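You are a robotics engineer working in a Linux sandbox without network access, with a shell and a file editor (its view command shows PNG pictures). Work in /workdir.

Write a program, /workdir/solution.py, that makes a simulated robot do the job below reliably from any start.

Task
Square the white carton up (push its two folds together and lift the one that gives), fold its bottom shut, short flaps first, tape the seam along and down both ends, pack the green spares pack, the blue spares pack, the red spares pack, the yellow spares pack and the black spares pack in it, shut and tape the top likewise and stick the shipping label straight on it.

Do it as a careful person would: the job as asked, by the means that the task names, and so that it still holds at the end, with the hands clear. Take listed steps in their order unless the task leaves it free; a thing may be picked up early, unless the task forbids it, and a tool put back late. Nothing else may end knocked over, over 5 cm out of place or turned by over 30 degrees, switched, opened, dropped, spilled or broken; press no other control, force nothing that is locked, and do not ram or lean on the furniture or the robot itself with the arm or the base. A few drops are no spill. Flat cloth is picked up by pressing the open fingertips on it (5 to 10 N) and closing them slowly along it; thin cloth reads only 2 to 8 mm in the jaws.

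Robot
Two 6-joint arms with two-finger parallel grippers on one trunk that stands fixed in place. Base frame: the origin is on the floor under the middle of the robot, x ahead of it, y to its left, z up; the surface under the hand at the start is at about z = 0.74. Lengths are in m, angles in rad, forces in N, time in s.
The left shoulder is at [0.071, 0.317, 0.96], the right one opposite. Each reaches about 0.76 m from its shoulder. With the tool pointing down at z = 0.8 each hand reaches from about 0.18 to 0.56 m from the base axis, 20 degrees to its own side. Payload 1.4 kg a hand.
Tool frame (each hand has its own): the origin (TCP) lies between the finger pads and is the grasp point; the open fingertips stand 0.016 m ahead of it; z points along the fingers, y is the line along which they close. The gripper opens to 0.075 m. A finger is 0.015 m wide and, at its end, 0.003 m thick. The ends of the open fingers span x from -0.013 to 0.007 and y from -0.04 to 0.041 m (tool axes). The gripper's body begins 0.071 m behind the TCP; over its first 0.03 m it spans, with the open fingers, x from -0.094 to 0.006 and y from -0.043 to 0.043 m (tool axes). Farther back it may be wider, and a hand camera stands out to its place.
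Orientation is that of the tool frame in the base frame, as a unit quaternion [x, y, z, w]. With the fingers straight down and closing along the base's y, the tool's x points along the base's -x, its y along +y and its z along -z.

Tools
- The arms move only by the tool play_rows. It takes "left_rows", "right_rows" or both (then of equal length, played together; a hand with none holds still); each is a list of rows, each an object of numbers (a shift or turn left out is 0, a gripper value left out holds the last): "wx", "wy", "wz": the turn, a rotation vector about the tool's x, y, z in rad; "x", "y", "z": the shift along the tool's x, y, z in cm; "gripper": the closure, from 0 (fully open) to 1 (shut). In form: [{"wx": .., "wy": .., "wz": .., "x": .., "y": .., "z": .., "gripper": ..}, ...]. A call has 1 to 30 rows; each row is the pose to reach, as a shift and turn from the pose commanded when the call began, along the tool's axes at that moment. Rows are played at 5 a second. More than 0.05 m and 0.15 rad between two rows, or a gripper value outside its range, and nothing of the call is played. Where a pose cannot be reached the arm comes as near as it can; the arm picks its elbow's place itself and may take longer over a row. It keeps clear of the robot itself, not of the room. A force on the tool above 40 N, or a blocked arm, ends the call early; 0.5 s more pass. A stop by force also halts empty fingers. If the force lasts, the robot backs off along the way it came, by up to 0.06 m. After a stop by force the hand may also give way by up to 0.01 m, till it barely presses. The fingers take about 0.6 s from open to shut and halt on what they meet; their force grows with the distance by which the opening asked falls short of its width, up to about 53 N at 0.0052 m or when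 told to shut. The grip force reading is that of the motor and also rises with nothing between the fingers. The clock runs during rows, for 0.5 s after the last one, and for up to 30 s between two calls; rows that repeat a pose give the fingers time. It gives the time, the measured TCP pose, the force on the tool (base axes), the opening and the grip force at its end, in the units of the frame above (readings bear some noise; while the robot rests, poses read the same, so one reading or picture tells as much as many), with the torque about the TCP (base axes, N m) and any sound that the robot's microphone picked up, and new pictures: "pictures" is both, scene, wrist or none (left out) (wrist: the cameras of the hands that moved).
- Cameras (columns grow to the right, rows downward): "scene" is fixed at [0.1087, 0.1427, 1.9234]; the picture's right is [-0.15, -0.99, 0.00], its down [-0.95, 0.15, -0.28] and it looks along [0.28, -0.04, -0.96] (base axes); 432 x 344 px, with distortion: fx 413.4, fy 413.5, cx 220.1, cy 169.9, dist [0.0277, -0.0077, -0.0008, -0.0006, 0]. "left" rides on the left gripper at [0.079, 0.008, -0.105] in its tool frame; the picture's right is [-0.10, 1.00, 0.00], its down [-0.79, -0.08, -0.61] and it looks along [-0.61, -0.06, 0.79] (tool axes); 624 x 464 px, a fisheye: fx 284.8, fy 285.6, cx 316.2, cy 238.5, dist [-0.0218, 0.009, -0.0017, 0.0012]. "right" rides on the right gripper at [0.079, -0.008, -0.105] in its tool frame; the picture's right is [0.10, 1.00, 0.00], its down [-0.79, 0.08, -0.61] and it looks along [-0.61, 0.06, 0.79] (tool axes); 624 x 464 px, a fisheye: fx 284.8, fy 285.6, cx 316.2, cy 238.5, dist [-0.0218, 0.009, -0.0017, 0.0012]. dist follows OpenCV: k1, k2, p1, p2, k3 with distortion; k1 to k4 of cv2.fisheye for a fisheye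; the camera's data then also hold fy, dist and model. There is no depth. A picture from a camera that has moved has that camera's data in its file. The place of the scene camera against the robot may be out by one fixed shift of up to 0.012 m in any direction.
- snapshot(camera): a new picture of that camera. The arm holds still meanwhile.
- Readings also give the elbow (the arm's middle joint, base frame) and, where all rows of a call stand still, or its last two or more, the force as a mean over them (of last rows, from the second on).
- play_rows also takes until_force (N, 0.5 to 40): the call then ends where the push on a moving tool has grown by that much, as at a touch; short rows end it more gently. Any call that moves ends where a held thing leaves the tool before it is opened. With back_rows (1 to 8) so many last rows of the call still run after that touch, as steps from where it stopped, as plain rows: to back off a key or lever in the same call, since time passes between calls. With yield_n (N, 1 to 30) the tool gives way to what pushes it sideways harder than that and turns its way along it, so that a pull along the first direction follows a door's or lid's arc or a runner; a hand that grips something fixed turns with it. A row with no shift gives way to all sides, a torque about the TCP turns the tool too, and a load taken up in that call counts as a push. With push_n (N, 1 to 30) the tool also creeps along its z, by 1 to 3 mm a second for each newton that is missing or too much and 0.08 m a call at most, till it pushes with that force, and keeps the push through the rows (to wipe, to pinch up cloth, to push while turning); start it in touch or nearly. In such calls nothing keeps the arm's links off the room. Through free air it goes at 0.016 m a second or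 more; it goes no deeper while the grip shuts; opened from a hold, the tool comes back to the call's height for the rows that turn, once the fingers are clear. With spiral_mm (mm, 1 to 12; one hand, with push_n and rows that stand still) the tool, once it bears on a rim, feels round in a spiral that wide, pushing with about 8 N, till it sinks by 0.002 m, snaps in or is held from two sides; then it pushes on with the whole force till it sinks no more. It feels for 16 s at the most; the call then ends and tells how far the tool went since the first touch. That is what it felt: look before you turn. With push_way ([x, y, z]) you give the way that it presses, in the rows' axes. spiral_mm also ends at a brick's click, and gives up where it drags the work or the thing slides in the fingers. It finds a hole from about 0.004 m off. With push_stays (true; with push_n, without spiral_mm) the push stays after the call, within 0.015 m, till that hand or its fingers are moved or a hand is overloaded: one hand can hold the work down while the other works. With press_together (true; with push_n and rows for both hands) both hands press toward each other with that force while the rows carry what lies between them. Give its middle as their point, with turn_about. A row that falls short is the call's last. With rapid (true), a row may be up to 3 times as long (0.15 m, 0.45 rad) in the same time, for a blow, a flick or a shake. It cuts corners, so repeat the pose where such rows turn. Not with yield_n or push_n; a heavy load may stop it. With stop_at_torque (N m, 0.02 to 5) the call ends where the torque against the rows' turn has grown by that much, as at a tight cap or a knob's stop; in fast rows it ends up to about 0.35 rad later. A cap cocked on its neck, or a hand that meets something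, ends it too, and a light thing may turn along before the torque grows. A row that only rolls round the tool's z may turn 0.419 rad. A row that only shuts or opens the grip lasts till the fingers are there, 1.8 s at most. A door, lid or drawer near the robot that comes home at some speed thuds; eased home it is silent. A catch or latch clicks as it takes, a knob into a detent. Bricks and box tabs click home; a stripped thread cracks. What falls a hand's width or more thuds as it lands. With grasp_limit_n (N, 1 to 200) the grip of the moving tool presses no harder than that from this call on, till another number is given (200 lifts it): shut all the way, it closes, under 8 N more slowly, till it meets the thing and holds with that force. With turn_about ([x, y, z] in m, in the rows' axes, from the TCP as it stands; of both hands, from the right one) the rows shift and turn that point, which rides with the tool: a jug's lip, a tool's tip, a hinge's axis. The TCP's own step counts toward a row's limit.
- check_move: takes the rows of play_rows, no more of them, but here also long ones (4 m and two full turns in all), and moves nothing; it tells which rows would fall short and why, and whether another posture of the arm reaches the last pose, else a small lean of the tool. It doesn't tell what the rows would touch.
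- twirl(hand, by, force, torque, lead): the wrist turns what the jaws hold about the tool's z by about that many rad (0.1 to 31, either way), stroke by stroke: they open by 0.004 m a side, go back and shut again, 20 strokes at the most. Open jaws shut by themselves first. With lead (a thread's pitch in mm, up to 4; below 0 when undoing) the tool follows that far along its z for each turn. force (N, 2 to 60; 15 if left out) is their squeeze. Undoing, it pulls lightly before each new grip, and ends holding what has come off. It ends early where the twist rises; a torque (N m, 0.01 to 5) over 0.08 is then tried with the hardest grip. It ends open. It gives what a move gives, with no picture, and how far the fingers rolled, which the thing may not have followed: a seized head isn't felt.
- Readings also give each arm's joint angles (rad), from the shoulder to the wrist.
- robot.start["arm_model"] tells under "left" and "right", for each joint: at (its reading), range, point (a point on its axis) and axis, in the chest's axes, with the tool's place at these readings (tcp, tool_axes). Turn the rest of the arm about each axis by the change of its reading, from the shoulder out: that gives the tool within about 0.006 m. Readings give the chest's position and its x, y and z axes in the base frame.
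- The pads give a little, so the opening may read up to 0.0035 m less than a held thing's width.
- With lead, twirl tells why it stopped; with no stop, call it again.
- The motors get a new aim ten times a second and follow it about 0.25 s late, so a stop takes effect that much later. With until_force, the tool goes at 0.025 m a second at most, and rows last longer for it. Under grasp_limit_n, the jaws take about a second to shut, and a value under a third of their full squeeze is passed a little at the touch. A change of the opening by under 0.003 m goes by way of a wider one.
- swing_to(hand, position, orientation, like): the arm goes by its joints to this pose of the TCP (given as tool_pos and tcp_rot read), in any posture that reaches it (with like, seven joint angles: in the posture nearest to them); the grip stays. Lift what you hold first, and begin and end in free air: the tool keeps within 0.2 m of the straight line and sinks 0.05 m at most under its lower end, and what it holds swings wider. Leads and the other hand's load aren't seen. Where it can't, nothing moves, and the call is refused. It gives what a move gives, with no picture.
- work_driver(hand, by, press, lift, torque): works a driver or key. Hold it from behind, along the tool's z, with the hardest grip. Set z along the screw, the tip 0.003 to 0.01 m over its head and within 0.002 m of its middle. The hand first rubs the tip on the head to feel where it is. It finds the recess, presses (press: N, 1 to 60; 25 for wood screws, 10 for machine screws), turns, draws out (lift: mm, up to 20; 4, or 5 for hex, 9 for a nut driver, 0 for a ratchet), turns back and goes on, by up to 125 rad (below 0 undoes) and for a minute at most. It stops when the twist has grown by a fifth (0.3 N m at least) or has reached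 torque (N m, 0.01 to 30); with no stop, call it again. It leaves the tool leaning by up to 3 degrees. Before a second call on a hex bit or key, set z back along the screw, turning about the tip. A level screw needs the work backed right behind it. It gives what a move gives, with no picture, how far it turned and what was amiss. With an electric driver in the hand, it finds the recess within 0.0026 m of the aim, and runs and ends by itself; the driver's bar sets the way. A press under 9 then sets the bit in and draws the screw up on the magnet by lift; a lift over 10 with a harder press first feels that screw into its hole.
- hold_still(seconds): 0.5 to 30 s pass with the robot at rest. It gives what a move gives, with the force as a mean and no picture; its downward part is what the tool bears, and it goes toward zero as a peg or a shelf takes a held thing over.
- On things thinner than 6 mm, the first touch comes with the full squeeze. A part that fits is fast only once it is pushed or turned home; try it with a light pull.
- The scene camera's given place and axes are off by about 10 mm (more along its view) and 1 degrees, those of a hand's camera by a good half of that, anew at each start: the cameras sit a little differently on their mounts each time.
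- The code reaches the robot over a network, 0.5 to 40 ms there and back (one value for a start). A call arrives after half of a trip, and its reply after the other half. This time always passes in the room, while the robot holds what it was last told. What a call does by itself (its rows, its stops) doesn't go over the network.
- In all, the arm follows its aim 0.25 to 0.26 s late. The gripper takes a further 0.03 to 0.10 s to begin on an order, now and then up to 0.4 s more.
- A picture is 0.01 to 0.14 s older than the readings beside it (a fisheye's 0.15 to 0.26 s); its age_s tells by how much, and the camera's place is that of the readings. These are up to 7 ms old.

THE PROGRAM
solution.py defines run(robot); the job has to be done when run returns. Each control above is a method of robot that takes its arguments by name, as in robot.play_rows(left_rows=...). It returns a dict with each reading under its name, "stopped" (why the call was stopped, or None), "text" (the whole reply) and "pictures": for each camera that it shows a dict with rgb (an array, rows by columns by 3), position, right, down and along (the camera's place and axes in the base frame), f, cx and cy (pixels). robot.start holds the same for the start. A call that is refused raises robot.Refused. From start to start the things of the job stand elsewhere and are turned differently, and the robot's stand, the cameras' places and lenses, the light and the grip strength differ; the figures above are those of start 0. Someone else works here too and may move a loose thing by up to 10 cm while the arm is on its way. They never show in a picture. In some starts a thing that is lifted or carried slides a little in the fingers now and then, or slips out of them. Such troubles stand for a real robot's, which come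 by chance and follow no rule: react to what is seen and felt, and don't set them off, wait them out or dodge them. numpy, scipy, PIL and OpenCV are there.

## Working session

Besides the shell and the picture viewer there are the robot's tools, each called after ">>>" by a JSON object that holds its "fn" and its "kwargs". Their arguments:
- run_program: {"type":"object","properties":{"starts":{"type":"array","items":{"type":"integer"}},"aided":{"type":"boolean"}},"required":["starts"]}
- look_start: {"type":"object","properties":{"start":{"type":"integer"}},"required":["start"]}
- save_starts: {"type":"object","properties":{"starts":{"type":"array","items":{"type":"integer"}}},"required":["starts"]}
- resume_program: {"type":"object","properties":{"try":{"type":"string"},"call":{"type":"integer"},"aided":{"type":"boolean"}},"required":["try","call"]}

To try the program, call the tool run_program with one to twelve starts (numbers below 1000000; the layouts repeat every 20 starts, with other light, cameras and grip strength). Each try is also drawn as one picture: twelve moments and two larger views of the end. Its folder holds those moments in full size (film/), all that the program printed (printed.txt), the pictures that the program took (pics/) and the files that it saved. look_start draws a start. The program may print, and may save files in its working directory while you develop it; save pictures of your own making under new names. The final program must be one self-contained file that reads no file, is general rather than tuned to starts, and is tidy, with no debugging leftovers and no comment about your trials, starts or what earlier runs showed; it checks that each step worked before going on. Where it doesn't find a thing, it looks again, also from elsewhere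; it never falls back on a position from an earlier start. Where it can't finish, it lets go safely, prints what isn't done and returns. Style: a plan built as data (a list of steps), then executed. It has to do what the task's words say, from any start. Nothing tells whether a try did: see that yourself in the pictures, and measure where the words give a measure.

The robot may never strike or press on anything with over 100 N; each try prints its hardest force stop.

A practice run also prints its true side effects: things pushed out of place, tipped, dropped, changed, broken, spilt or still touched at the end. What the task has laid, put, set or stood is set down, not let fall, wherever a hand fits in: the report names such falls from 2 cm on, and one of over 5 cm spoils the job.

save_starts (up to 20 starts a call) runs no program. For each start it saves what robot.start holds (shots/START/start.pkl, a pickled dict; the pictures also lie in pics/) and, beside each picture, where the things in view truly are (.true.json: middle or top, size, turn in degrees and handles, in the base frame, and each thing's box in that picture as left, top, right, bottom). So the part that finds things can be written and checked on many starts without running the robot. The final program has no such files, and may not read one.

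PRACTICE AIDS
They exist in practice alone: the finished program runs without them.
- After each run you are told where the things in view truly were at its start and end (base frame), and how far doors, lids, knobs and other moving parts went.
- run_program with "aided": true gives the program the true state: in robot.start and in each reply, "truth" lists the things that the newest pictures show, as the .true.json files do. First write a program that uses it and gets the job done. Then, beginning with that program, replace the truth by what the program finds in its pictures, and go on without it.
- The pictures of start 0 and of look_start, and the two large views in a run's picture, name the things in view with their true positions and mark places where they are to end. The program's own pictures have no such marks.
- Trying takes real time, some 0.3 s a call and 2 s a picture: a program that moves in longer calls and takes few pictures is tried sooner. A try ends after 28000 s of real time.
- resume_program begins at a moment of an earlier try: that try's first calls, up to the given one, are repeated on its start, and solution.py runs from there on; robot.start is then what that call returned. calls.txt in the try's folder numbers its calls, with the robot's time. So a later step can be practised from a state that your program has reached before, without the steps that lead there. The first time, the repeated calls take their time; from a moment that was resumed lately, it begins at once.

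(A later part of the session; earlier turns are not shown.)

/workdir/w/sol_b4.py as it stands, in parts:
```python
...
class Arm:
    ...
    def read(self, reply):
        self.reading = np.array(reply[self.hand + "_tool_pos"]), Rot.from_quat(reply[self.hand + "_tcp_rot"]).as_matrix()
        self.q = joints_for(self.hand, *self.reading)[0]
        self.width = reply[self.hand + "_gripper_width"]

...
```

View /workdir/w/a.png

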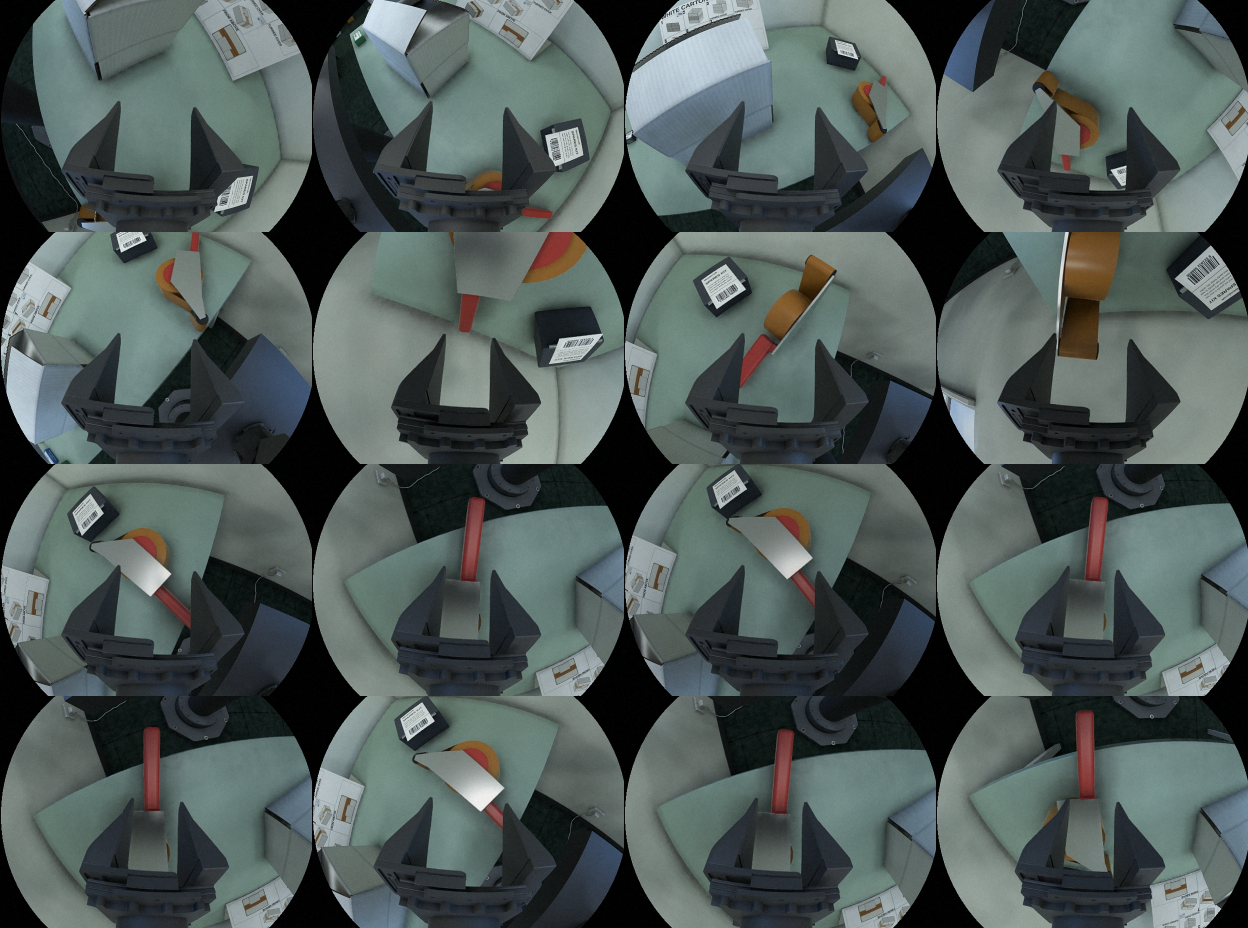

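```bash
cd /workdir; cmp solution.py w/sol_b4.py && echo same; ls; ls w | head -80; cat w/fin.py; ls -d runs/125* 2>/dev/null || ls -d */125* | head -20
```

```text
same
pics
runs
shots
solution.py
src
start0
w
__pycache__
a.png
all.png
anc.py
anc2.py
anc3.py
anc4.py
anc5.py
anc6.py
anc7.py
anc8.py
b.png
body.py
build.py
c.png
c.py
cal.py
cal0.pkl
cal12.pkl
cal19.pkl
cal2.py
cal3.py
cal4.py
cal5.py
cal7.pkl
calb0.pkl
calb12.pkl
calb19.pkl
calb7.pkl
common.py
cv.py
dry.py
dry2.out
dry2.py
dry3.py
e.py
e1.py
e2.py
e3.py
e4.py
e5.py
ed.py
errors.pkl
ex.py
exp_aim.py
exp_body.py
exp_drop.py
exp_inhand.py
exp_label.py
exp_long.py
exp_meet.py
exp_square.py
exp_turn.py
fin.py
fitarm.py
fitarm2.py
fitarm3.py
fitarm4.py
fitcases.py
gb.py
gb2.py
gb3.py
gr.py
gun.py
inh.py
ins.py
ins2.py
ins3.py
k.py
k49.py
lab.py
lay.py
layouts.pkl
lg.py
m.py
meet.pkl
meet.py
meet2.py
mkfit.py
mklay.py
"""fin.py RUNPREFIX: the carton after the bottom is taped and at the end, in each try"""
import sys,glob,cv2,numpy as np,os
rows=[]
for d in sorted(glob.glob(f'/workdir/runs/{sys.argv[1]}*')):
    fs=sorted(glob.glob(d+'/pics/*.png'),key=lambda f:int(os.path.basename(f).split('_')[0]))
    num=lambda f:int(os.path.basename(f).split('_')[0])
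    pairs=[(a,b) for a,b in zip(fs,fs[1:]) if 'left' in a and 'right' in b and num(b)==num(a)+1]
    def tape(f):
        im=cv2.imread(f)[20:240,190:430]; h=cv2.cvtColor(im,cv2.COLOR_BGR2HSV); return ((h[...,0]>8)&(h[...,0]<22)&(h[...,1]>120))[50:].sum()
    tp=[min(map(tape,p))>1200 for p in pairs]
    k=next(i for i in range(3,len(tp)) if tp[i])
    ims=[cv2.imread(f)[10:250,180:440] for f in pairs[k]+pairs[-1]]
    im=cv2.resize(np.hstack(ims),None,fx=.68,fy=.68,interpolation=cv2.INTER_AREA); cv2.putText(im,d.split('start')[-1],(2,16),0,.55,(0,0,255),2); rows.append(im)
if len(rows)%2: rows.append(rows[0]*0)
cv2.imwrite('a.png',np.vstack([np.hstack(rows[i:i+2]) for i in range(0,len(rows),2)]))
runs/125_start165
runs/125_start167
runs/125_start171
runs/125_start172
runs/125_start173
runs/125_start174
runs/125_start176
runs/125_start177
runs/125_start182
runs/125_start183
```

```bash
cd /workdir/w; python - <<'E'
s=open('fin.py').read()
s=s.replace("    k=next(i for i in range(3,len(tp)) if tp[i])\n","    k=next((i for i in range(3,len(tp)) if tp[i]),None)\n    if k is None: continue\n")
open('fin.py','w').write(s)
E
python fin.py 125_; wc -l ../src/*; cat ../src/n_run.py
```

```text
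      0 ../src/__pycache__
    105 ../src/a_base.py
     79 ../src/b_body.py
    205 ../src/b_rig.py
     29 ../src/c_cam.py
    181 ../src/d_see.py
     61 ../src/dev.py
     76 ../src/dev2.py
    235 ../src/e_world.py
    178 ../src/f_plan.py
    220 ../src/g_eyes.py
    197 ../src/h_poses.py
    174 ../src/i_layout.py
    144 ../src/j_job.py
    286 ../src/k_table.py
    374 ../src/l_carton.py
     67 ../src/m_label.py
     52 ../src/n_run.py
   2663 total
from m_label import *

PLAN = [
    ("find the carton", calibrate),
    ("find the other things", survey),
    ("lay the tape gun ready", ready_gun),
    ("move the packs out of the way", make_room),
    ("square the carton up", square_up),
    ("turn the carton bottom up", tip_over, "on flaps", "turn"),
    ("move the carton to where its bottom is shut", shift, "bottom"),
    ("fold the short bottom flaps", fold_short_flaps, "bottom", 132),
    ("fold the long bottom flaps", fold_long_flaps, "bottom"),
    ("tape the bottom", tape_seam, "bottom"),
    ("lay the carton on its side", tip_over, "on side", "pack"),
    ("stand the carton on its bottom", tip_over, "upright", "pack"),
    *[(f"pack the {colour} spares pack", stow, colour) for colour in PACKS],
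    ("move the carton to where its top is shut", shift, "top"),
    ("fold the short top flaps", fold_short_flaps, "top", 124),
    ("fold the long top flaps", fold_long_flaps, "top"),
    ("tape the top", tape_seam, "top"),
    ("move the carton to where it is labelled", slide, "label"),
    ("peel the shipping label off its feeder", take_label),
    ("lay the shipping label on the carton", lay_label),
    ("press the shipping label down", press_label),
    ("put the tape gun back", return_gun),
    ("take the hands clear", Job.let_go),
]
ATTEMPTS = 8


def attempt(job, action, *arguments):
    """Tells whether an action went through; whatever stops it, the hands must still be got clear."""
    try:
        action(job, *arguments)
    except Exception as trouble:
        print(f"Trouble: {trouble}.")
        return False
    return True


def run(robot):
    job = Job(robot)
    for number, (what, *step) in enumerate(PLAN):
        for tries in range(ATTEMPTS):
            job.retrying = tries > 0
            if attempt(job, *step):
                break
            any(attempt(job, recover) for _ in range(ATTEMPTS))
        else:
            print("Not done: " + "; ".join(what for what, *_ in PLAN[number:]) + ".")
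            return
    print("The carton is packed, taped and labelled.")wc: ../src/__pycache__: Is a directory
```

View /workdir/w/a.png

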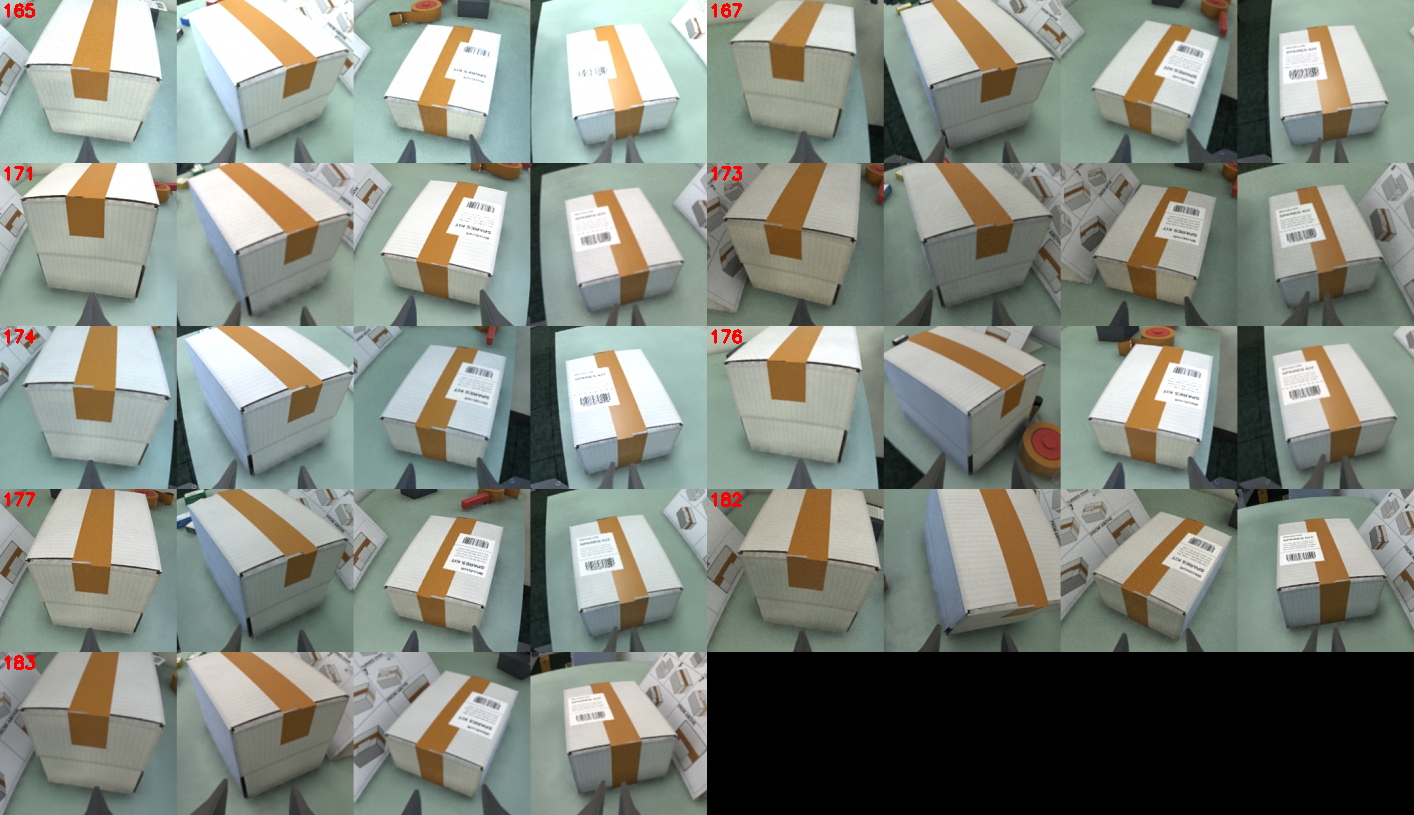

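```bash
cd /workdir; cat src/k_table.py; cat runs/125_start172/printed.txt | head -40
```

```text
from j_job import *

# What is looked for at first: by which hand, and between which corners.
SOUGHT = {"sheet": ("left", (0.48, -0.3), (0.9, 0.45)), "feeder": ("right", (0.22, -0.68), (0.82, -0.05)),
          "gun": ("right", (0.12, -0.58), (0.6, 0)), **dict.fromkeys(PACKS, ("left", (0.12, -0.1), (0.85, 0.78))),
          "table": ("right", (0.38, -0.15), (0.73, 0.25))}
# Gaps wished for round the tape gun, the widest first: to other things, to the work, and for the hand that takes it.
GUN_GAPS = np.array([(35, 35, 12), (25, 15, 12), (25, 0, 12), (15, 0, 7), (20, -15, 7), (4, -15, 6), (4, -30, 4)]) / 1000


def calibrate(job):
    """Find the flat carton, and from many views of it how the arms and their cameras are off."""
    job.things["unseen"] = UNSEEN
    job.rest(*job.arms)
    for y, swing in ((0.05, 20), (0.15, 0), (-0.05, 40)):
        views = job.eyes.look(job.arms, np.array([0.42, y, TABLE]), 0.42, 55, swing)
        match, frame = max((search([view], FLAT_PATTERN, (0.17, -0.25), (0.62, 0.35), rad(range(-42, 43, 6))) for view in views), key=lambda found: found[0])
        if match > 0.6:
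            break
    else:
        raise Trouble("the flat carton is not to be seen")
    carton = Carton(frame.then(-Y * FLAT_MIDDLE))
    for arm in job.arms:
        job.rest(job.rig.other(arm))
        for goal in job.planner.varied_views(arm, frame(Y * 0.04 * arm.side), 7):
            job.go({arm: goal})
            views.append(job.eyes.view(arm))
    if job.eyes.calibrate(views, [carton], WIDE)[0] < 60 * len(views):
        raise Trouble("the views of the flat carton do not agree")
    job.things["carton"], job.first_views = carton, views


def survey(job):
    """Find everything else on the table, and refine the calibration on all of it."""
    makers = {"table": make_table, "sheet": make_sheet, "feeder": make_feeder, "gun": make_gun}
    views, found = list(job.first_views), {}
    for arm, (x, y) in product(job.arms[::-1], ((0.55, 0.3), (0.4, 0.45))):
        job.rest(job.rig.other(arm))
        views += job.eyes.look([arm], np.array([x, y * arm.side, TABLE]), 0.38, 65)
    for name, (hand, low, high) in SOUGHT.items():
        found[name] = make_pack(name) if name in PACKS else makers[name]()
        targets = list(product((0.7, 0.3), repeat=2))
        while not job.eyes.spot(found[name], views, low, high):
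            if not targets:
                raise Trouble(f"the {name} is not to be seen")
            arm = getattr(job, hand)
            job.rest(job.rig.other(arm))
            views += job.eyes.look([arm], np.r_[low + np.subtract(high, low) * targets.pop(), TABLE], 0.38, 60)
    job.things.update(found)
    del job.things["unseen"]
    job.rest(job.left)
    views += job.eyes.find(job.right, "feeder")
    job.eyes.calibrate(views, [thing for thing in job.things.values() if thing.outlines], CLOSE)
    job.gun_home = job.things["gun"].frame
    job.layout.choose_stations()
    job.layout.choose_station("label", {"gun": job.things["gun"]}, [label_knack(job.things["feeder"])])


def drawing_way(job, arm, name):
    """The best shift by which to slide a thing into easier reach (None if none is clear), and whether it can be grasped there."""
    thing = job.things[name]
    others, balls = [box for other in job.things if other != name for box in job.things[other].boxes()], thing.balls()
    grasps, toward = (pack_grasps(thing, FAR_TILTS), arm_base(arm.hand)) if name in PACKS else (gun_grasps(thing.lie), [0.4, 0.18 * arm.side, 0])
    frame, homeward = thing.frame, unit((toward - thing.frame.p) * [1, 1, 0])
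    leeway = max(0.003 - box_gaps(frame.balls(balls), others).min(), 0)

    def worth(shift):
        end = Frame(frame.p + shift, frame.R)
        gaps = [box_gaps(frame.toward(end, share).balls(balls), others).min() for share in np.linspace(0.2, 1, 5)]
        gap = min(gaps) + leeway if job.layout.on_table(thing, end) else 0
        graspable = any(job.usable(arm, name, end, grasps, 0.02))
        return min(gap, 0.008), graspable, min(gap, 0.015), shift @ homeward - np.linalg.norm(shift) * (1.5 if graspable else 0)

    shift = max((rz(rad(bearing)) @ homeward * length for bearing in range(-75, 76, 15) for length in (0.025, 0.045, 0.07, 0.1, 0.14)), key=worth)
    gap, graspable, *_ = worth(shift)
    return (shift, graspable) if gap > 0 else (None, False)


def draw_near(job, arm, name):
    """Slide a pack or the tape gun into easier reach under the fingertips; tells whether there is a clear way for that."""
    thing = job.things[name]
    job.eyes.find(arm, name)
    frame, shift = thing.frame, drawing_way(job, arm, name)[0]
    if shift is None:
        return False
    if name in PACKS:
        tipping = lambda spot: np.max(np.abs(frame.local(spot + 0.7 * thing.size[2] * unit(shift)))[:2] - thing.size[:2] / 2)
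        spots = sorted(frame(grid((0, 0.25, -0.25), (0, 0.12, -0.12, 0.24, -0.24), 1).reshape(-1, 3) * thing.size), key=tipping)
        options, enough = product(spots, product(range(15, 46, 5), (0,), (0, 100, -100))), 0.01
    else:
        options, enough = product([frame([*GUN_LIES[thing.lie](ROLL)[:2], thing.height])], DAB_STYLES), ROOMY
    keys = lambda spot, style: [dabbing(arm, spot + shift * k, style, up) for k in (0, 1) for up in (0, 0.03)]
    spot, style = job.planner.choose(arm, f"reach the {name}", options, keys, enough=enough, touch=[name], width=0.015)
    start, end = (dabbing(arm, spot + shift * k, style, 0, 6) for k in (0, 1))
    pull = start.push + 0.45 * (6 + thing.weight) * unit(shift)
    job.go({arm: dabbing(arm, spot, style, 0.03, grip=1 if style[2] else 0.8)})
    job.move({arm: [dabbing(arm, spot, style), start, start.but(push=pull), end.but(push=pull), end,
                    dabbing(arm, spot + shift, style), dabbing(arm, spot + shift, style, 0.03)]}, speed=0.05)
    thing.frame = Frame(frame.p + shift, frame.R)
    job.eyes.find(arm, name)
    return True


def bring_gun(job, place, near_enough=0.0):
    """Bring the tape gun to a place, tipping it onto its proper side and taking it anew as often as need be; tells whether it lies there."""
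    gun, ends = job.things["gun"], [-ROLL, ROLL]
    for _ in range(7):
        off = np.linalg.norm(gun.frame(ends) - place(ends), axis=1).max() if gun.lie == "side" else np.inf
        if off < 0.025:
            return True
        if gun.lie == "side" and job.carry(job.right, "gun", [place], gun_grasps()):
            job.eyes.confirm(job.right, "gun")
            continue
        if off < near_enough:
            break
        lean = tipped(gun.lie)
        stages = [frame.then(lean.p, lean.R) for frame in places_near(place, np.arange(0.2, 0.66, 0.03), np.arange(-0.5, 0.6, 0.03), range(0, 360, 20), 0.1)]
        for room, arm in product((0.008, 0), job.arms[::-1]):
            if job.carry(arm, "gun", job.layout.free_places("gun", stages, 0.025), gun_grasps(gun.lie), room):
                job.eyes.find(arm, "gun")
                break
        else:
            arm = job.left if gun.frame(gun.centre)[1] > 0.1 else job.right
            job.rest(job.rig.other(arm))
            if not draw_near(job, arm, "gun"):
                break
    return False


def ready_gun(job):
    """See that the tape gun lies aside, turned so that it can be taken up for taping."""
    arm, gun = job.right, job.things["gun"]
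    cartons = [Carton(job.layout.stations[name].frame, STATIONS[name][0], shut=90) for name in ("bottom", "top")]
    handy = lambda frame, room: all(any(job.usable(arm, "gun", frame, [taping_grasp(carton.stance)], room, carton=carton)) for carton in cartons)
    if gun.lie != "side":
        bring_gun(job, job.gun_home)
    if (job.carton.stance != "flat" or job.layout.spare(gun) > 0) and handy(gun.frame, 0.005):
        return
    for apart, spare, room in GUN_GAPS:
        places = places_near(gun.frame, np.arange(0.16, 0.62, 0.015), np.arange(-0.6, -0.1, 0.015), range(-150, 151, 10))
        if job.carry(arm, "gun", (frame for frame in job.layout.free_places("gun", places, apart, spare) if handy(frame, room)), gun_grasps()):
            return
    raise Trouble("there is no place to lay the tape gun aside")


def stowing_grasps(job, pack, berth, carton):
    """The grasps in which a pack goes to a berth, the roomiest first."""
    arm, knack, walls = job.left, stow_knack(pack, berth), Carton(carton.frame, "upright")
    walls.hollow = True
    gap = job.planner.gauge(arm, ["carton"], {**job.layout.fixtures(), "carton": walls}, (), **knack.shape)
    rated = [(job.planner.rate(arm, knack.keys(arm, carton, grasp), gap, 0.005), grasp) for grasp, in knack.styles]
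    return [grasp for room, grasp in sorted(rated, key=lambda pair: -min(pair[0], 0.012)) if room > 0.005]


def pack_places(job, colour, grasps, spare, carton):
    """Free places from which a pack can be taken in one of these grasps while the carton stands open."""
    places = places_near(job.things[colour].frame, np.arange(0.18, 0.66, 0.025), np.arange(0.1, 0.76, 0.025), range(0, 180, 30))
    return (frame for frame in job.layout.free_places(colour, places, 0.03, spare) if any(job.usable(job.left, colour, frame, grasps, 0.018, open_carton=carton)))


def free_up(job, colour, spare, carton):
    """Make a pack that cannot be grasped easier to get at, by sliding it or by moving one that is in its way; tells whether that can be done."""
    arm, pack = job.left, job.things[colour]
    apart, reach = lambda frame: np.linalg.norm(frame.p - pack.frame.p), lambda frame: np.linalg.norm(frame.p - arm_base(arm.hand))
    others = {other: job.things[other].frame for other in set(PACKS) & set(job.things) - {colour}}
    in_way = [other for other, frame in others.items() if apart(frame) < (0.2 if reach(frame) < reach(pack.frame) + 0.02 else 0.1)]
    for other in () if drawing_way(job, arm, colour)[1] else sorted(in_way, key=lambda other: reach(others[other])):
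        grasps = pack_grasps(job.things[other], FAR_TILTS)
        places = (frame for frame in pack_places(job, other, grasps[:2], spare, carton) if apart(frame) > 0.21)
        if job.carry(arm, other, places, grasps) if any(job.usable(arm, other, others[other], grasps)) else draw_near(job, arm, other):
            return True
    return draw_near(job, arm, colour)


def make_room(job):
    """Bring each pack to where it is out of the way, and can be grasped or drawn near past the open carton."""
    job.gun_place = job.things["gun"].frame
    job.layout.choose_stations(gun=job.things["gun"])
    arm, carton = job.left, job.layout.stations["pack"]

    def lies_well(colour, spare):
        pack = job.things[colour]
        return job.layout.spare(pack) > spare / 2 and (carton.frame.local(pack.frame.p)[1] > HALF_LENGTH + 0.04 or any(
            job.usable(arm, colour, pack.frame, pack_grasps(pack, FAR_TILTS), max(spare / 2, 0.008), open_carton=carton)))

    for spare in (0.022, 0.022, 0.022, 0.012, 0.004, -0.01, -0.04):
        amiss = [colour for colour in PACKS if not lies_well(colour, spare)]
        if not amiss:
            return
        for colour in sorted(amiss, key=lambda colour: np.linalg.norm(job.things[colour].frame.p - arm_base(arm.hand))):
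            grasps = pack_grasps(job.things[colour], FAR_TILTS)
            for _ in range(4):
                if any(job.usable(arm, colour, job.things[colour].frame, grasps)) or not free_up(job, colour, max(spare, 0), carton):
                    break
            if not lies_well(colour, spare):
                wishes = stowing_grasps(job, job.things[colour], BERTHS[colour], carton)[:4], grasps[:8]
                job.carry(arm, colour, chain(*(pack_places(job, colour, wish, max(spare, 0), carton) for wish in wishes)), grasps)
    raise Trouble("the packs cannot be got out of the way")


def bring_to_hand(job, colour, grasps):
    """Gives one of these grasps in which a pack can be taken, once it or the packs round it have been moved as needed."""
    arm, pack = job.left, job.things[colour]
    for _ in range(8):
        for grasp in job.usable(arm, colour, pack.frame, grasps):
            return grasp
        if not job.carry(arm, colour, pack_places(job, colour, grasps[:4], -1, job.carton), pack_grasps(pack, FAR_TILTS)):
            free_up(job, colour, -1, job.carton)
    raise Trouble(f"the {colour} pack cannot be taken up for packing")


def free_berths(job, colour):
    """Berths for a pack, each on top of whatever lies there: those that bear it and keep it low first, and of these its own."""
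    length, width, height = job.things[colour].size
    rated = []
    for x, y, _, lean in (BERTHS[colour], *SPARE_BERTHS):
        sole = patch(width / 2, length / 2, x, y)
        ground = np.zeros(len(sole))
        for pack in job.stowed.values():
            ground = np.maximum(ground, (np.abs(pack.frame.local(sole)) < pack.size / 2)[:, :2].all(1) * (pack.frame(pack.size)[2] - FLOOR))
        level = ground.max()
        unfit = np.mean(ground > level - 0.005) < 0.55 or job.blocked.count((x, y)) > 1
        rated.append((unfit, max(level + height, 0.056), (x, y, level, lean)))
    return [berth for *_, berth in sorted(rated, key=lambda each: each[:2])]


def is_stowed(job, colour):
    """Look for a pack in the open carton, and note how it lies there."""
    tops = {round(pack.frame(pack.size)[2], 3) for other, pack in job.stowed.items() if other != colour}
    pack = job.eyes.find_inside(job.left, colour, {FLOOR} | tops)
    if pack:
        job.stowed[colour] = pack
        job.things.pop(colour, None)
    return bool(pack)


def stow(job, colour):
    """Set a pack down in the open carton."""
    if colour not in job.things:
        return
    arm, pack = job.left, job.things[colour]
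    job.rest(job.right)
    for other in list(job.stowed) if job.retrying and job.blocked else ():
        is_stowed(job, other)
    for berth in free_berths(job, colour):
        grasps = stowing_grasps(job, pack, berth, job.carton)
        if grasps:
            break
    grasp = bring_to_hand(job, colour, grasps)
    job.take(arm, colour, grasp)
    job.eyes.find_carton([job.right])
    job.rest(job.right)
    above, *down = stowing(job.carton, pack, berth, grasp)
    job.go({arm: above}, speed=0.16)
    try:
        job.move({arm: down}, speed=0.07)
        job.check_grip(arm, colour, pack.width)
        if job.above_goal(arm) > 0.012:
            job.blocked.append(berth[:2])
            raise Trouble(f"the {colour} pack does not go down to its berth")
        job.part_with(arm, Frame(np.add(berth[:3], UP * FLOOR), rz(np.pi / 2)))
        job.stowed[colour], job.blocked = job.things.pop(colour), []
        job.move({arm: arm.goal.but(grip=closure_for(pack.width + 0.008))}, rest=3)
    finally:
        job.move({arm: above}, speed=0.1)


def recover(job):
    """Let go safely, and find whatever has slipped from a hand."""
    job.let_go()
    for name in list(job.fallen):
        arm = job.left if job.things[name].frame.p[1] > -0.03 else job.right
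        try:
            job.eyes.find(arm, name)
        except Trouble:
            if not (name in PACKS and job.carton.stance == "upright" and is_stowed(job, name)):
                job.rest(arm)
                job.eyes.find(job.rig.other(arm), name)
        job.fallen.remove(name)
    job.rest(*job.arms)


def return_gun(job):
    """Lay the tape gun back where it was found."""
    if not bring_gun(job, job.gun_home):
        raise Trouble("the tape gun is not back at its place")
Trouble: the move was stopped: stopped in row 21 (right hand): the held thing left the tool; the commanded pose is now the measured one.
Trouble: the gun was not where it had been.
Trouble: the gun was not where it had been.
Trouble: the right hand has not got down round the gun.
Trouble: the gun was not where it had been.
Trouble: the gun was not where it had been.
Trouble: the right hand has not got down round the gun.
Trouble: the move was stopped: stopped in row 6 (right hand): the force on the tool passed its limit at 40 N (the readings are from after the stop); the commanded pose is now the measured one.
Not done: tape the bottom; lay the carton on its side; stand the carton on its bottom; pack the green spares pack; pack the blue spares pack; pack the red spares pack; pack the yellow spares pack; pack the black spares pack; move the carton to where its top is shut; fold the short top flaps; fold the long top flaps; tape the top; move the carton to where it is labelled; peel the shipping label off its feeder; lay the shipping label on the carton; press the shipping label down; put the tape gun back; take the hands clear.
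```

```bash
cd /workdir; cat src/h_poses.py; cat src/j_job.py
```

```text
from f_plan import *

TAPING_HOLD, TAPING_TILTS, TAPING_AIMS = 0.045, {"on flaps": 10, "upright": 0}, {"on flaps": 0.003, "upright": -0.004}
FAR_TILTS = (0, 15, 30, 45)
SPRING, CREASE_TIME = 0.61, 10
TURN_FROM, TURN_TO, SLIDING = np.array([(113, 53), (203, 53), (165, 14)])
SLIDING_SLOPES = [SLIDING, *product((165, 150, 135, 120), (25, 40, 53))]
PINCH_FROM = 10
BERTHS = {"green": (0.035, 0.035, 0, 12), "blue": (0.035, -0.06, 0, 12), "red": (-0.024, -0.053, 0, 0),
          "yellow": (-0.024, 0.023, 0, 0), "black": (-0.024, 0.008, PACKS["yellow"][2], 0)}
SPARE_BERTHS = [(x, y, 0, lean) for x, lean in ((0.035, 12), (-0.024, 0), (0.015, 6), (-0.005, 0)) for y in np.arange(-0.06, 0.061, 0.015)]
LABEL_SPOT, LABEL_PINCH, LABEL_BEND, LABEL_TILT = -0.042, -0.041, 0.017, 27

# The way of the fingertips that hold the label: along it and over it, from where they are when it lies flat.
LABEL_PEEL = [(-0.016, 0.009), (-0.046, 0.015), (-0.056, 0.05), (-0.04, 0.13)]
LABEL_LAY = [(0.021, 0.12), (0.021, 0.075), (0.016, 0.05), (0.006, 0.025), (0, 0.006)]
DANGLING_LABEL = np.array([[x, y, z] for x, z in ((0.03, -0.02), (0.055, -0.045), (0.07, -0.07)) for y in (-0.025, 0.025)])

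# The roller's way: along the seam, height over the top, the gun's lean, push along the seam, push down.
TAPE_SIGHT = [(-0.16, 0.045, 15, 0, 0), (-0.158, 0.012, 15, 0, 0)]
TAPE_START = [(-0.17, 0.01, 10, 0, 0), (-0.17, -0.056, 10, 0, 0)]
TAPE_STICK = [(-0.14, -0.056, 15, 0, 0), (-0.136, -0.056, 15, 7, 0)]
TAPE_UP = [(-0.136, -0.013, 15, 7, 0), (-0.138, -0.01, 15, 0, 0), (-0.142, 0.004, 15, 0, 0), (-0.134, 0.025, 15, 0, 0), (-0.108, 0.026, 15, 0, 0),
           (-0.108, 0.014, 15, 0, 7), (-0.06, 0.014, 15, 0, 7), (0, 0.014, 25, 0, 6.5), (0.03, 0.014, 32, 0, 6.5)]
TAPE_ON = [(0.06, 0.014, 0, 1, 7), (0.085, 0.014, -66, 1.5, 6)]
TAPE_DOWN = [(0.11, 0.014, -66, 2.5, 6), (0.114, 0.022, -67, 0, 0), (0.142, 0.018, -59, 0, 0), (0.146, -0.009, -54, 0, 0),
             (0.136, -0.009, -54, -8, 0), (0.136, -0.02, -54, -8, 2), (0.136, -0.058, -54, -8, 2)]
TAPE_EASE = [(0.143, -0.058, -54, 0, 0)]
TAPE_CUT = [(0.16, -0.058, -30, 0, 0), (0.24, -0.04, -16, 0, 0)]


def aimed(frame, spot, R, point=TIP, push=(0, 0, 0), grip=None):
    return Goal(frame(spot), frame.R @ R, point, frame.R @ push, grip)


def inward(arm, pitch, lean, camera):
    """Tool axes: the fingers pitched forward from straight up, then leaned toward the other arm, the camera inside (1) or outside (-1)."""
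    way, across = ry(rad(pitch))[:, 2], -Y * arm.side
    c, s = np.cos(rad(lean)), np.sin(rad(lean))
    return axes(way * c + across * s, camera * (across * c - way * s))


def outward(arm, spot, tilt, lean=0, roll=0):
    """Tool axes: the fingers down, tilted away from the shoulder, leaned sideways and rolled."""
    x, y, _ = spot - arm_base(arm.hand)
    return rz(np.arctan2(y, x)) @ ry(-rad(tilt)) @ rx(rad(lean)) @ DOWN @ rz(rad(roll))


def holding(frame, grasp, up=0.0, grip=None):
    """A grasp on a thing in a frame, drawn out upward in the plane between the fingers."""
    R = frame.R @ grasp.R
    return Goal(frame(grasp.p) + unit(UP - R[:, 1] * R[2, 1]) * up, R, grip=grip)


def pack_grasps(pack, tilts=(0, 8, -8, 15, -15, 22, -22)):
    """Grasps by a pack's top, the more central and upright ones first."""
    length, _, height = pack.size
    ways = sorted(product((0, 0.2, -0.2, 0.36, -0.36), tilts, (0, np.pi)), key=lambda way: abs(way[0]) + abs(way[1]) / 60)
    return [Frame([share * length, 0, height - 0.003], rz(turn) @ ry(rad(tilt)) @ DOWN) for share, tilt, turn in ways]


def gun_grasps(lie="side"):
    """Grasps from above by the tape gun's handle, or by its roll if that stands on edge, with the palm clear of it."""
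    spot = GUN_LIES[lie]([0.03, 0, ROLL[2]]) if "side" in lie else GUN_LIES[lie](ROLL) + UP * 0.035
    grasps = [Frame(spot, ry(-rad(tilt)) @ rz(turn) @ DOWN) for tilts in ((0, 15, 30), (-15, -30)) for turn in (0, np.pi) for tilt in tilts]
    boxes = make_gun(lie).moved(BASE).boxes()
    return [grasp for grasp in grasps if box_gaps(grasp.balls(PALM), boxes).min() > 0]


def stowing(carton, pack, berth, grasp):
    """From over the open flaps down to a pack's berth, where those by the far wall lean a little toward the robot."""
    x, y, z, lean = berth
    low = FLOOR + z + pack.width / 2 * np.sin(rad(lean))
    return [holding(carton.frame.then([x, y, height], ry(-rad(angle)) @ rz(-np.pi / 2)), grasp)
            for height, angle in ((0.22, 14), (0.13, lean), (0.07, lean), (low, lean))]


def beside_fold(side, lean, slew, tilt):
    """Tool axes: the fingers down, leaned toward the carton, slewed, and tilted away from the robot."""
    return rz(side * rad(slew)) @ rx(-side * rad(lean)) @ ry(-rad(tilt)) @ DOWN


def backing(frame, slant, out=0.0, up=0.0, style=(0, 0), **more):
    """The lower edge of the left fingertips against the fold that stays on the table."""
    return aimed(frame, [0, 0.124 + out, up], beside_fold(1, np.interp(slant, [40, 95], [35, 48]), *style), TIP + Y * 0.003, **more)


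def lifted_fold(slant):
    return np.array([0, -0.12 - 0.17 * np.cos(rad(slant)), 0.004 + 0.17 * np.sin(rad(slant))])


def prying(frame, slant, out=0.0, up=0.0, style=(0, 0), **more):
    """The back of a right finger against the fold that gives; not leaned at first, so that it bears on the upper layer."""
    lean = np.interp(slant, [8, 65], [0, 20])
    return aimed(frame, lifted_fold(slant) + [-0.005, -out, up], beside_fold(-1, lean, *style), [0.005, 0.0045, 0.009 - lean / 5000], **more)


def bending(frame, slant, out=0.0, up=0.0, style=(0, 0), **more):
    """The right fingers, a little apart, round the lifted fold."""
    return aimed(frame, lifted_fold(slant) + [0, -out, up], beside_fold(-1, min(45, 88 - slant / 2), *style), [0, -0.002, 0.008], **more)


def clamping(arm, middle, slope, out=0.0, force=0.0, grip=None):
    """Spread fingertips against the middle of an end wall; for lifting they lean far enough for their pads to bear."""
    return aimed(middle, Y * arm.side * (HALF_LENGTH + 0.005 + out), inward(arm, *slope, 1), push=-Y * arm.side * force, grip=grip)


def hoisting(arm, carton, up=0.0, **more):
    """The fingers either side of the hand's own short flap, which stands up."""
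    return aimed(carton.top.then(Y * arm.side * HALF_LENGTH, carton.skew), UP * (0.064 + up), ry(rad(143)), (0, 0, 0), **more)


def on_flap(name, angle, radius, off=0.0):
    """A point on the outside of an upper flap that is bent in by an angle, and that side's normal, in the axes of the top."""
    way, c, s = FLAP_WAYS[name], np.cos(rad(angle)), np.sin(rad(angle))
    normal = way * c + UP * s
    return way * [HALF_WIDTH, HALF_LENGTH, 0] + UP * SHORT_HINGE * abs(way[1]) + (UP * c - way * s) * radius + normal * off, normal


def folding(arm, top, angle, off=0.0, force=0.0, grip=None):
    """Shut fingertips on the hand's own short flap."""
    spot, normal = on_flap(arm.hand, angle, 0.06, 0.004 + off)
    R = inward(arm, np.interp(angle, [0, 70], [150, 175]), np.interp(angle, [0, 120], [52, 32]), -1)
    return aimed(top, spot, R, push=-normal * force, grip=grip)


def sinking(arm, top, up=0.0, across=-0.036, force=0.0, grip=None):
    """The slanting edges of the right fingers level across both short flaps, clear of the sweep of the far flap."""
    return aimed(top, [across, 0.055, SHORT_HINGE - 0.004 + up], inward(arm, 180, 42, 1), push=-UP * force, grip=grip)


def pinching(arm, top, flap, style, angle, out=0.0, off=0.0, **more):
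    """The left fingers round the end of a long flap."""
    R = inward(arm, 180 - FLAP_WAYS[flap][0] * max(angle, PINCH_FROM), *style)
    return aimed(top, on_flap(flap, angle, 0.064, off)[0] + Y * (0.11 + out), R, (0, 0, 0), **more)


def creasing(arm, top, flap, angle, off=0.0, force=0.0, grip=None):
    """The shut right fingertips on a long flap."""
    return aimed(top, on_flap(flap, angle, 0.064, SKIN + off)[0] - Y * 0.07, inward(arm, 165, 18, 1), push=-UP * force, grip=grip)


def straddling(arm, top, up=0.0, force=0.0, out=0.0, grip=None):
    """The open left fingers on both long flaps, either side of the seam."""
    return aimed(top, [0, 0.085 + out, SKIN + up], inward(arm, np.interp(up, [0.02, 0.07], [180, 168]), 22, -1), push=-UP * force, grip=grip)


def dabbing(arm, spot, style, up=0.0, force=0.0, grip=None):
    """Shut fingertips on a level face."""
    return Goal(spot + UP * up, outward(arm, spot, *style), TIP, -UP * force, grip)


def anchoring(arm, carton, along, *style):
    """The left fingertips over the near flap, and pressing on it, with the arm reaching across the right one."""
    return [dabbing(arm, carton.top([-0.065, along, SKIN]), style, *key) for key in ((0.03, 0), (0, 0), (0, 13))]


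def taping_grasp(stance, aside=0.0):
    """The grasp on the tape gun; if that has to be aimed far off the seam, it has turned in the fingers."""
    turned = (aside - np.clip(aside, -0.01, 0.01)) / (ROLLER[0] - TAPING_HOLD)
    return Frame([TAPING_HOLD, 0, ROLL[2]], ry(rad(TAPING_TILTS[stance]) + turned) @ rz(np.pi) @ DOWN)


def taping(carton, way, aside=0.0):
    """The gun along a way, aimed off the seam by as much as the arm and the carton give sideways there."""
    grasp = taping_grasp(carton.stance, aside)
    across = lambda y: aside + TAPING_AIMS[carton.stance] + np.interp(y, [-0.136, 0.03, 0.085, 0.136], [0.005, 0, -0.007, 0.007])
    return [aimed(carton.top, [across(y), y, z], axes(-X, rx(rad(lean)) @ -UP) @ grasp.R, grasp.local(ROLLER), [0, along, -down])
            for y, z, lean, along, down in way]


def label_place(top):
    return top.then([LABEL_SPOT, 0, SKIN], rz(np.pi / 2))


def label_pressing(arm, top, along, up=0.0, force=0.0):
    """The left fingertips, spread across the label on the carton."""
    return aimed(label_place(top), [along, 0, up], rz(-np.pi / 2) @ inward(arm, 180, 10, -1), push=-UP * force, grip=closure_for(0.045))


def offered_label(feeder):
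    return feeder.frame.then(UP * FEEDER_TOP)


def label_holding(frame, way, tilt, slew, camera, gap=0.0):
    """The right fingertips, this far apart, with the lower one under the near end of a label that lies in this frame."""
    R = ry(rad(tilt)) @ rz(rad(slew)) @ axes(X, -Y * camera)
    return [aimed(frame, [LABEL_PINCH + along, 0, up], R, TIP + Y * camera * gap / 2, grip=closure_for(gap)) for along, up in way]


def label_pinching(frame, tilt, *hold):
    """In under the label's free end, up with it till it slopes like the fingers, and shut on it."""
    depth = 0.006 + 0.016 * np.tan(rad(tilt))
    gaps = np.linspace((depth + 0.012) / np.cos(rad(tilt)), 0, 6)
    lifted = LABEL_BEND * (1 - np.cos(rad(tilt))) / 2, LABEL_BEND * np.sin(rad(tilt))
    return (label_holding(frame, [(-0.036, -depth), (0, -depth), (0, 0)], tilt, *hold, gaps[0])
            + [label_holding(frame, [lifted], tilt, *hold, gap)[0] for gap in gaps])
from g_eyes import *
from i_layout import *

HOVER, LIFT = 0.075, 0.035


class Job:
    """What the steps work with: the arms, the eyes, what is known of the table, and picking and placing."""

    def __init__(self, robot):
        self.rig, self.things = Rig(robot), {}
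        self.left, self.right = self.arms = self.rig.arms
        self.planner = Planner(self.rig, self.things)
        self.eyes, self.layout = Eyes(self.planner), Layout(self.planner)
        self.held, self.fallen, self.stowed = {}, set(), {}
        self.missed, self.blocked, self.tape_runs = [], [], []
        self.first_views, self.gun_home, self.gun_place, self.label_hold = [], None, None, None
        self.retrying, self.gun_doubted, self.overbend, self.tape_aside = False, False, 129, 0

    @property
    def carton(self):
        return self.things["carton"]

    def move(self, goals, **pace):
        self.rig.move(goals, **pace)

    def go(self, goals, **scene):
        self.planner.go(goals, **scene)

    def rest(self, *arms, **scene):
        """Take arms to their own sides, a single one farther out if the other is in the way."""
        goals = {arm: at_rest(arm) for arm in arms}
        if len(arms) == 1:
            arm, = arms
            swing = self.planner.best(arm, zip((0, 25, 50, 75)), lambda swing: [at_rest(arm, swing)], enough=0.02, **scene)[1]
            goals[arm] = at_rest(arm, *swing)
        self.go({arm: goal for arm, goal in goals.items() if not np.allclose(arm.goal.p, goal.p)})

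    def reached(self, within, *arms):
        return all(np.linalg.norm(arm.where(arm.goal.point) - arm.goal.spot) < within for arm in arms)

    def check_reached(self, what, within, *arms):
        if not self.reached(within, *arms):
            raise Trouble(what)

    def above_goal(self, arm):
        return (arm.where(arm.goal.point) - arm.goal.spot)[2]

    def check_down(self, what, within, arm):
        if self.above_goal(arm) > within:
            raise Trouble(what)

    def check_grip(self, arm, name, width):
        if abs(arm.width + 0.001 - width) > 0.005:
            raise Trouble(f"the {name} is not in the {arm.hand} hand")

    def holds_label(self):
        return self.label_hold is not None and self.right.width < 0.001

    def usable(self, arm, name, frame, grasps, room=0.008, **more):
        """The grasps in which the hand can take or leave a thing at a place, with any more things about; none that has missed twice running."""
        thing = self.things[name]
        grasps = (grasp for grasp in grasps if sum(np.allclose(grasp(block(1)), missed(block(1))) for missed in self.missed) < 2)
        others = {other: self.things[other] for other in self.things if other != name}
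        gap = self.planner.gauge(arm, [name], {**others, **more}, (), width=min(thing.width + 0.024, JAWS))
        return (grasp for grasp in grasps if self.planner.rate(arm, [holding(frame, grasp, up) for up in np.linspace(0, HOVER, 4)], gap, room) > room)

    def make_way(self, arm, grasp, *frames):
        """Rest the other arm well clear of where this one is to take or leave a thing."""
        swept = np.vstack([self.planner.posed(arm, holding(frame, grasp, up)) for frame in frames for up in (0, HOVER)]) + [0, 0, 0, 0.03]
        self.rest(self.rig.other(arm), partner=np.r_[swept, self.planner.posed(arm)])

    def take(self, arm, name, grasp):
        thing = self.things[name]
        self.go({arm: holding(thing.frame, grasp, HOVER, closure_for(thing.width + 0.024))})
        self.eyes.confirm(arm, name)
        self.missed.append(grasp)
        self.move({arm: [holding(thing.frame, grasp, up) for up in (LIFT, 0)]}, speed=0.08)
        self.check_down(f"the {arm.hand} hand has not got down round the {name}", 0.009, arm)
        self.rig.grip(1, arm)
        self.check_grip(arm, name, thing.width)
        self.missed.clear()
        self.hold(arm, name, self.things.pop(name), grasp)
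        self.move({arm: holding(thing.frame, grasp, LIFT)}, speed=0.08)
        self.check_grip(arm, name, thing.width)

    def hold(self, arm, name, thing, grasp):
        self.held[arm] = name, thing, grasp
        arm.load, arm.burden = (thing.weight, grasp.local(thing.centre)), grasp.inverse().balls(thing.balls())

    def part_with(self, arm, frame):
        name, thing, _ = self.held.pop(arm)
        self.things[name], thing.frame = thing, frame
        arm.load, arm.burden = None, NOTHING

    def put(self, arm, frame=None):
        """Set down what the hand holds, at a place or where it was taken; if it has slid in the fingers, it lands early."""
        name, thing, grasp = self.held[arm]
        frame = frame or thing.frame
        self.go({arm: holding(frame, grasp, LIFT)}, speed=0.16)
        with suppress(Trouble):
            self.move({arm: holding(frame, grasp)}, speed=0.025, until_force=25)
        self.check_grip(arm, name, thing.width)
        self.part_with(arm, frame)
        self.rig.grip(closure_for(thing.width + 0.024), arm)
        self.move({arm: holding(frame, grasp, HOVER)}, speed=0.1)

    def carry(self, arm, name, places, grasps, room=0.008):
        """Carry a thing to the first of these places that can be reached with it; tells whether there is one."""
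        grasps = list(self.usable(arm, name, self.things[name].frame, grasps, room))
        for frame in places if grasps else ():
            for grasp in self.usable(arm, name, frame, grasps):
                self.make_way(arm, grasp, self.things[name].frame, frame)
                self.take(arm, name, grasp)
                self.put(arm, frame)
                return True
        return False

    def eased(self, arm):
        """The hand where it is, without its push and a little more open; straight up from there if it bears down hard."""
        return Goal(*arm.pose()).but(UP * 0.045 * (arm.goal.push[2] < -15), grip=1 if len(arm.burden) else closure_for(arm.width + 0.008))

    def way_out(self, arm):
        ways = [UP * 0.04 * up - arm.goal.R[:, 2] * 0.04 * back + Y * 0.04 * arm.side * out for up, back, out in product((1, 0), repeat=3)]
        return arm.goal.but(*self.planner.best(arm, zip(ways), lambda way: [arm.goal.but(way)])[1])

    def let_go(self):
        """Back off whatever the hands touch, set down what they hold, except for the sticky label, and go to rest."""
        for arm in self.arms:
            if arm in self.held and abs(arm.width - self.held[arm][1].width) > 0.006:
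                (name, _, grasp), (p, R) = self.held[arm], arm.pose()
                fallen = Frame(p, R @ grasp.R.T).then(-grasp.p)
                self.part_with(arm, standing(*fallen.p[:2], fallen.yaw))
                self.fallen.add(name)
        if self.label_hold and not self.holds_label():
            self.right.burden, self.label_hold = NOTHING, None
        touching = [arm for arm in self.arms if arm not in self.held and self.planner.gauge(arm)(arm.q) < 0.01]
        if touching:
            self.move({arm: self.eased(arm) for arm in touching}, speed=0.05, rest=2)
            self.move({arm: self.way_out(arm) for arm in touching}, speed=0.05)
        for arm, (_, thing, grasp) in list(self.held.items()):
            self.make_way(arm, grasp, thing.frame)
            self.put(arm)
        self.rest(*self.arms)
```

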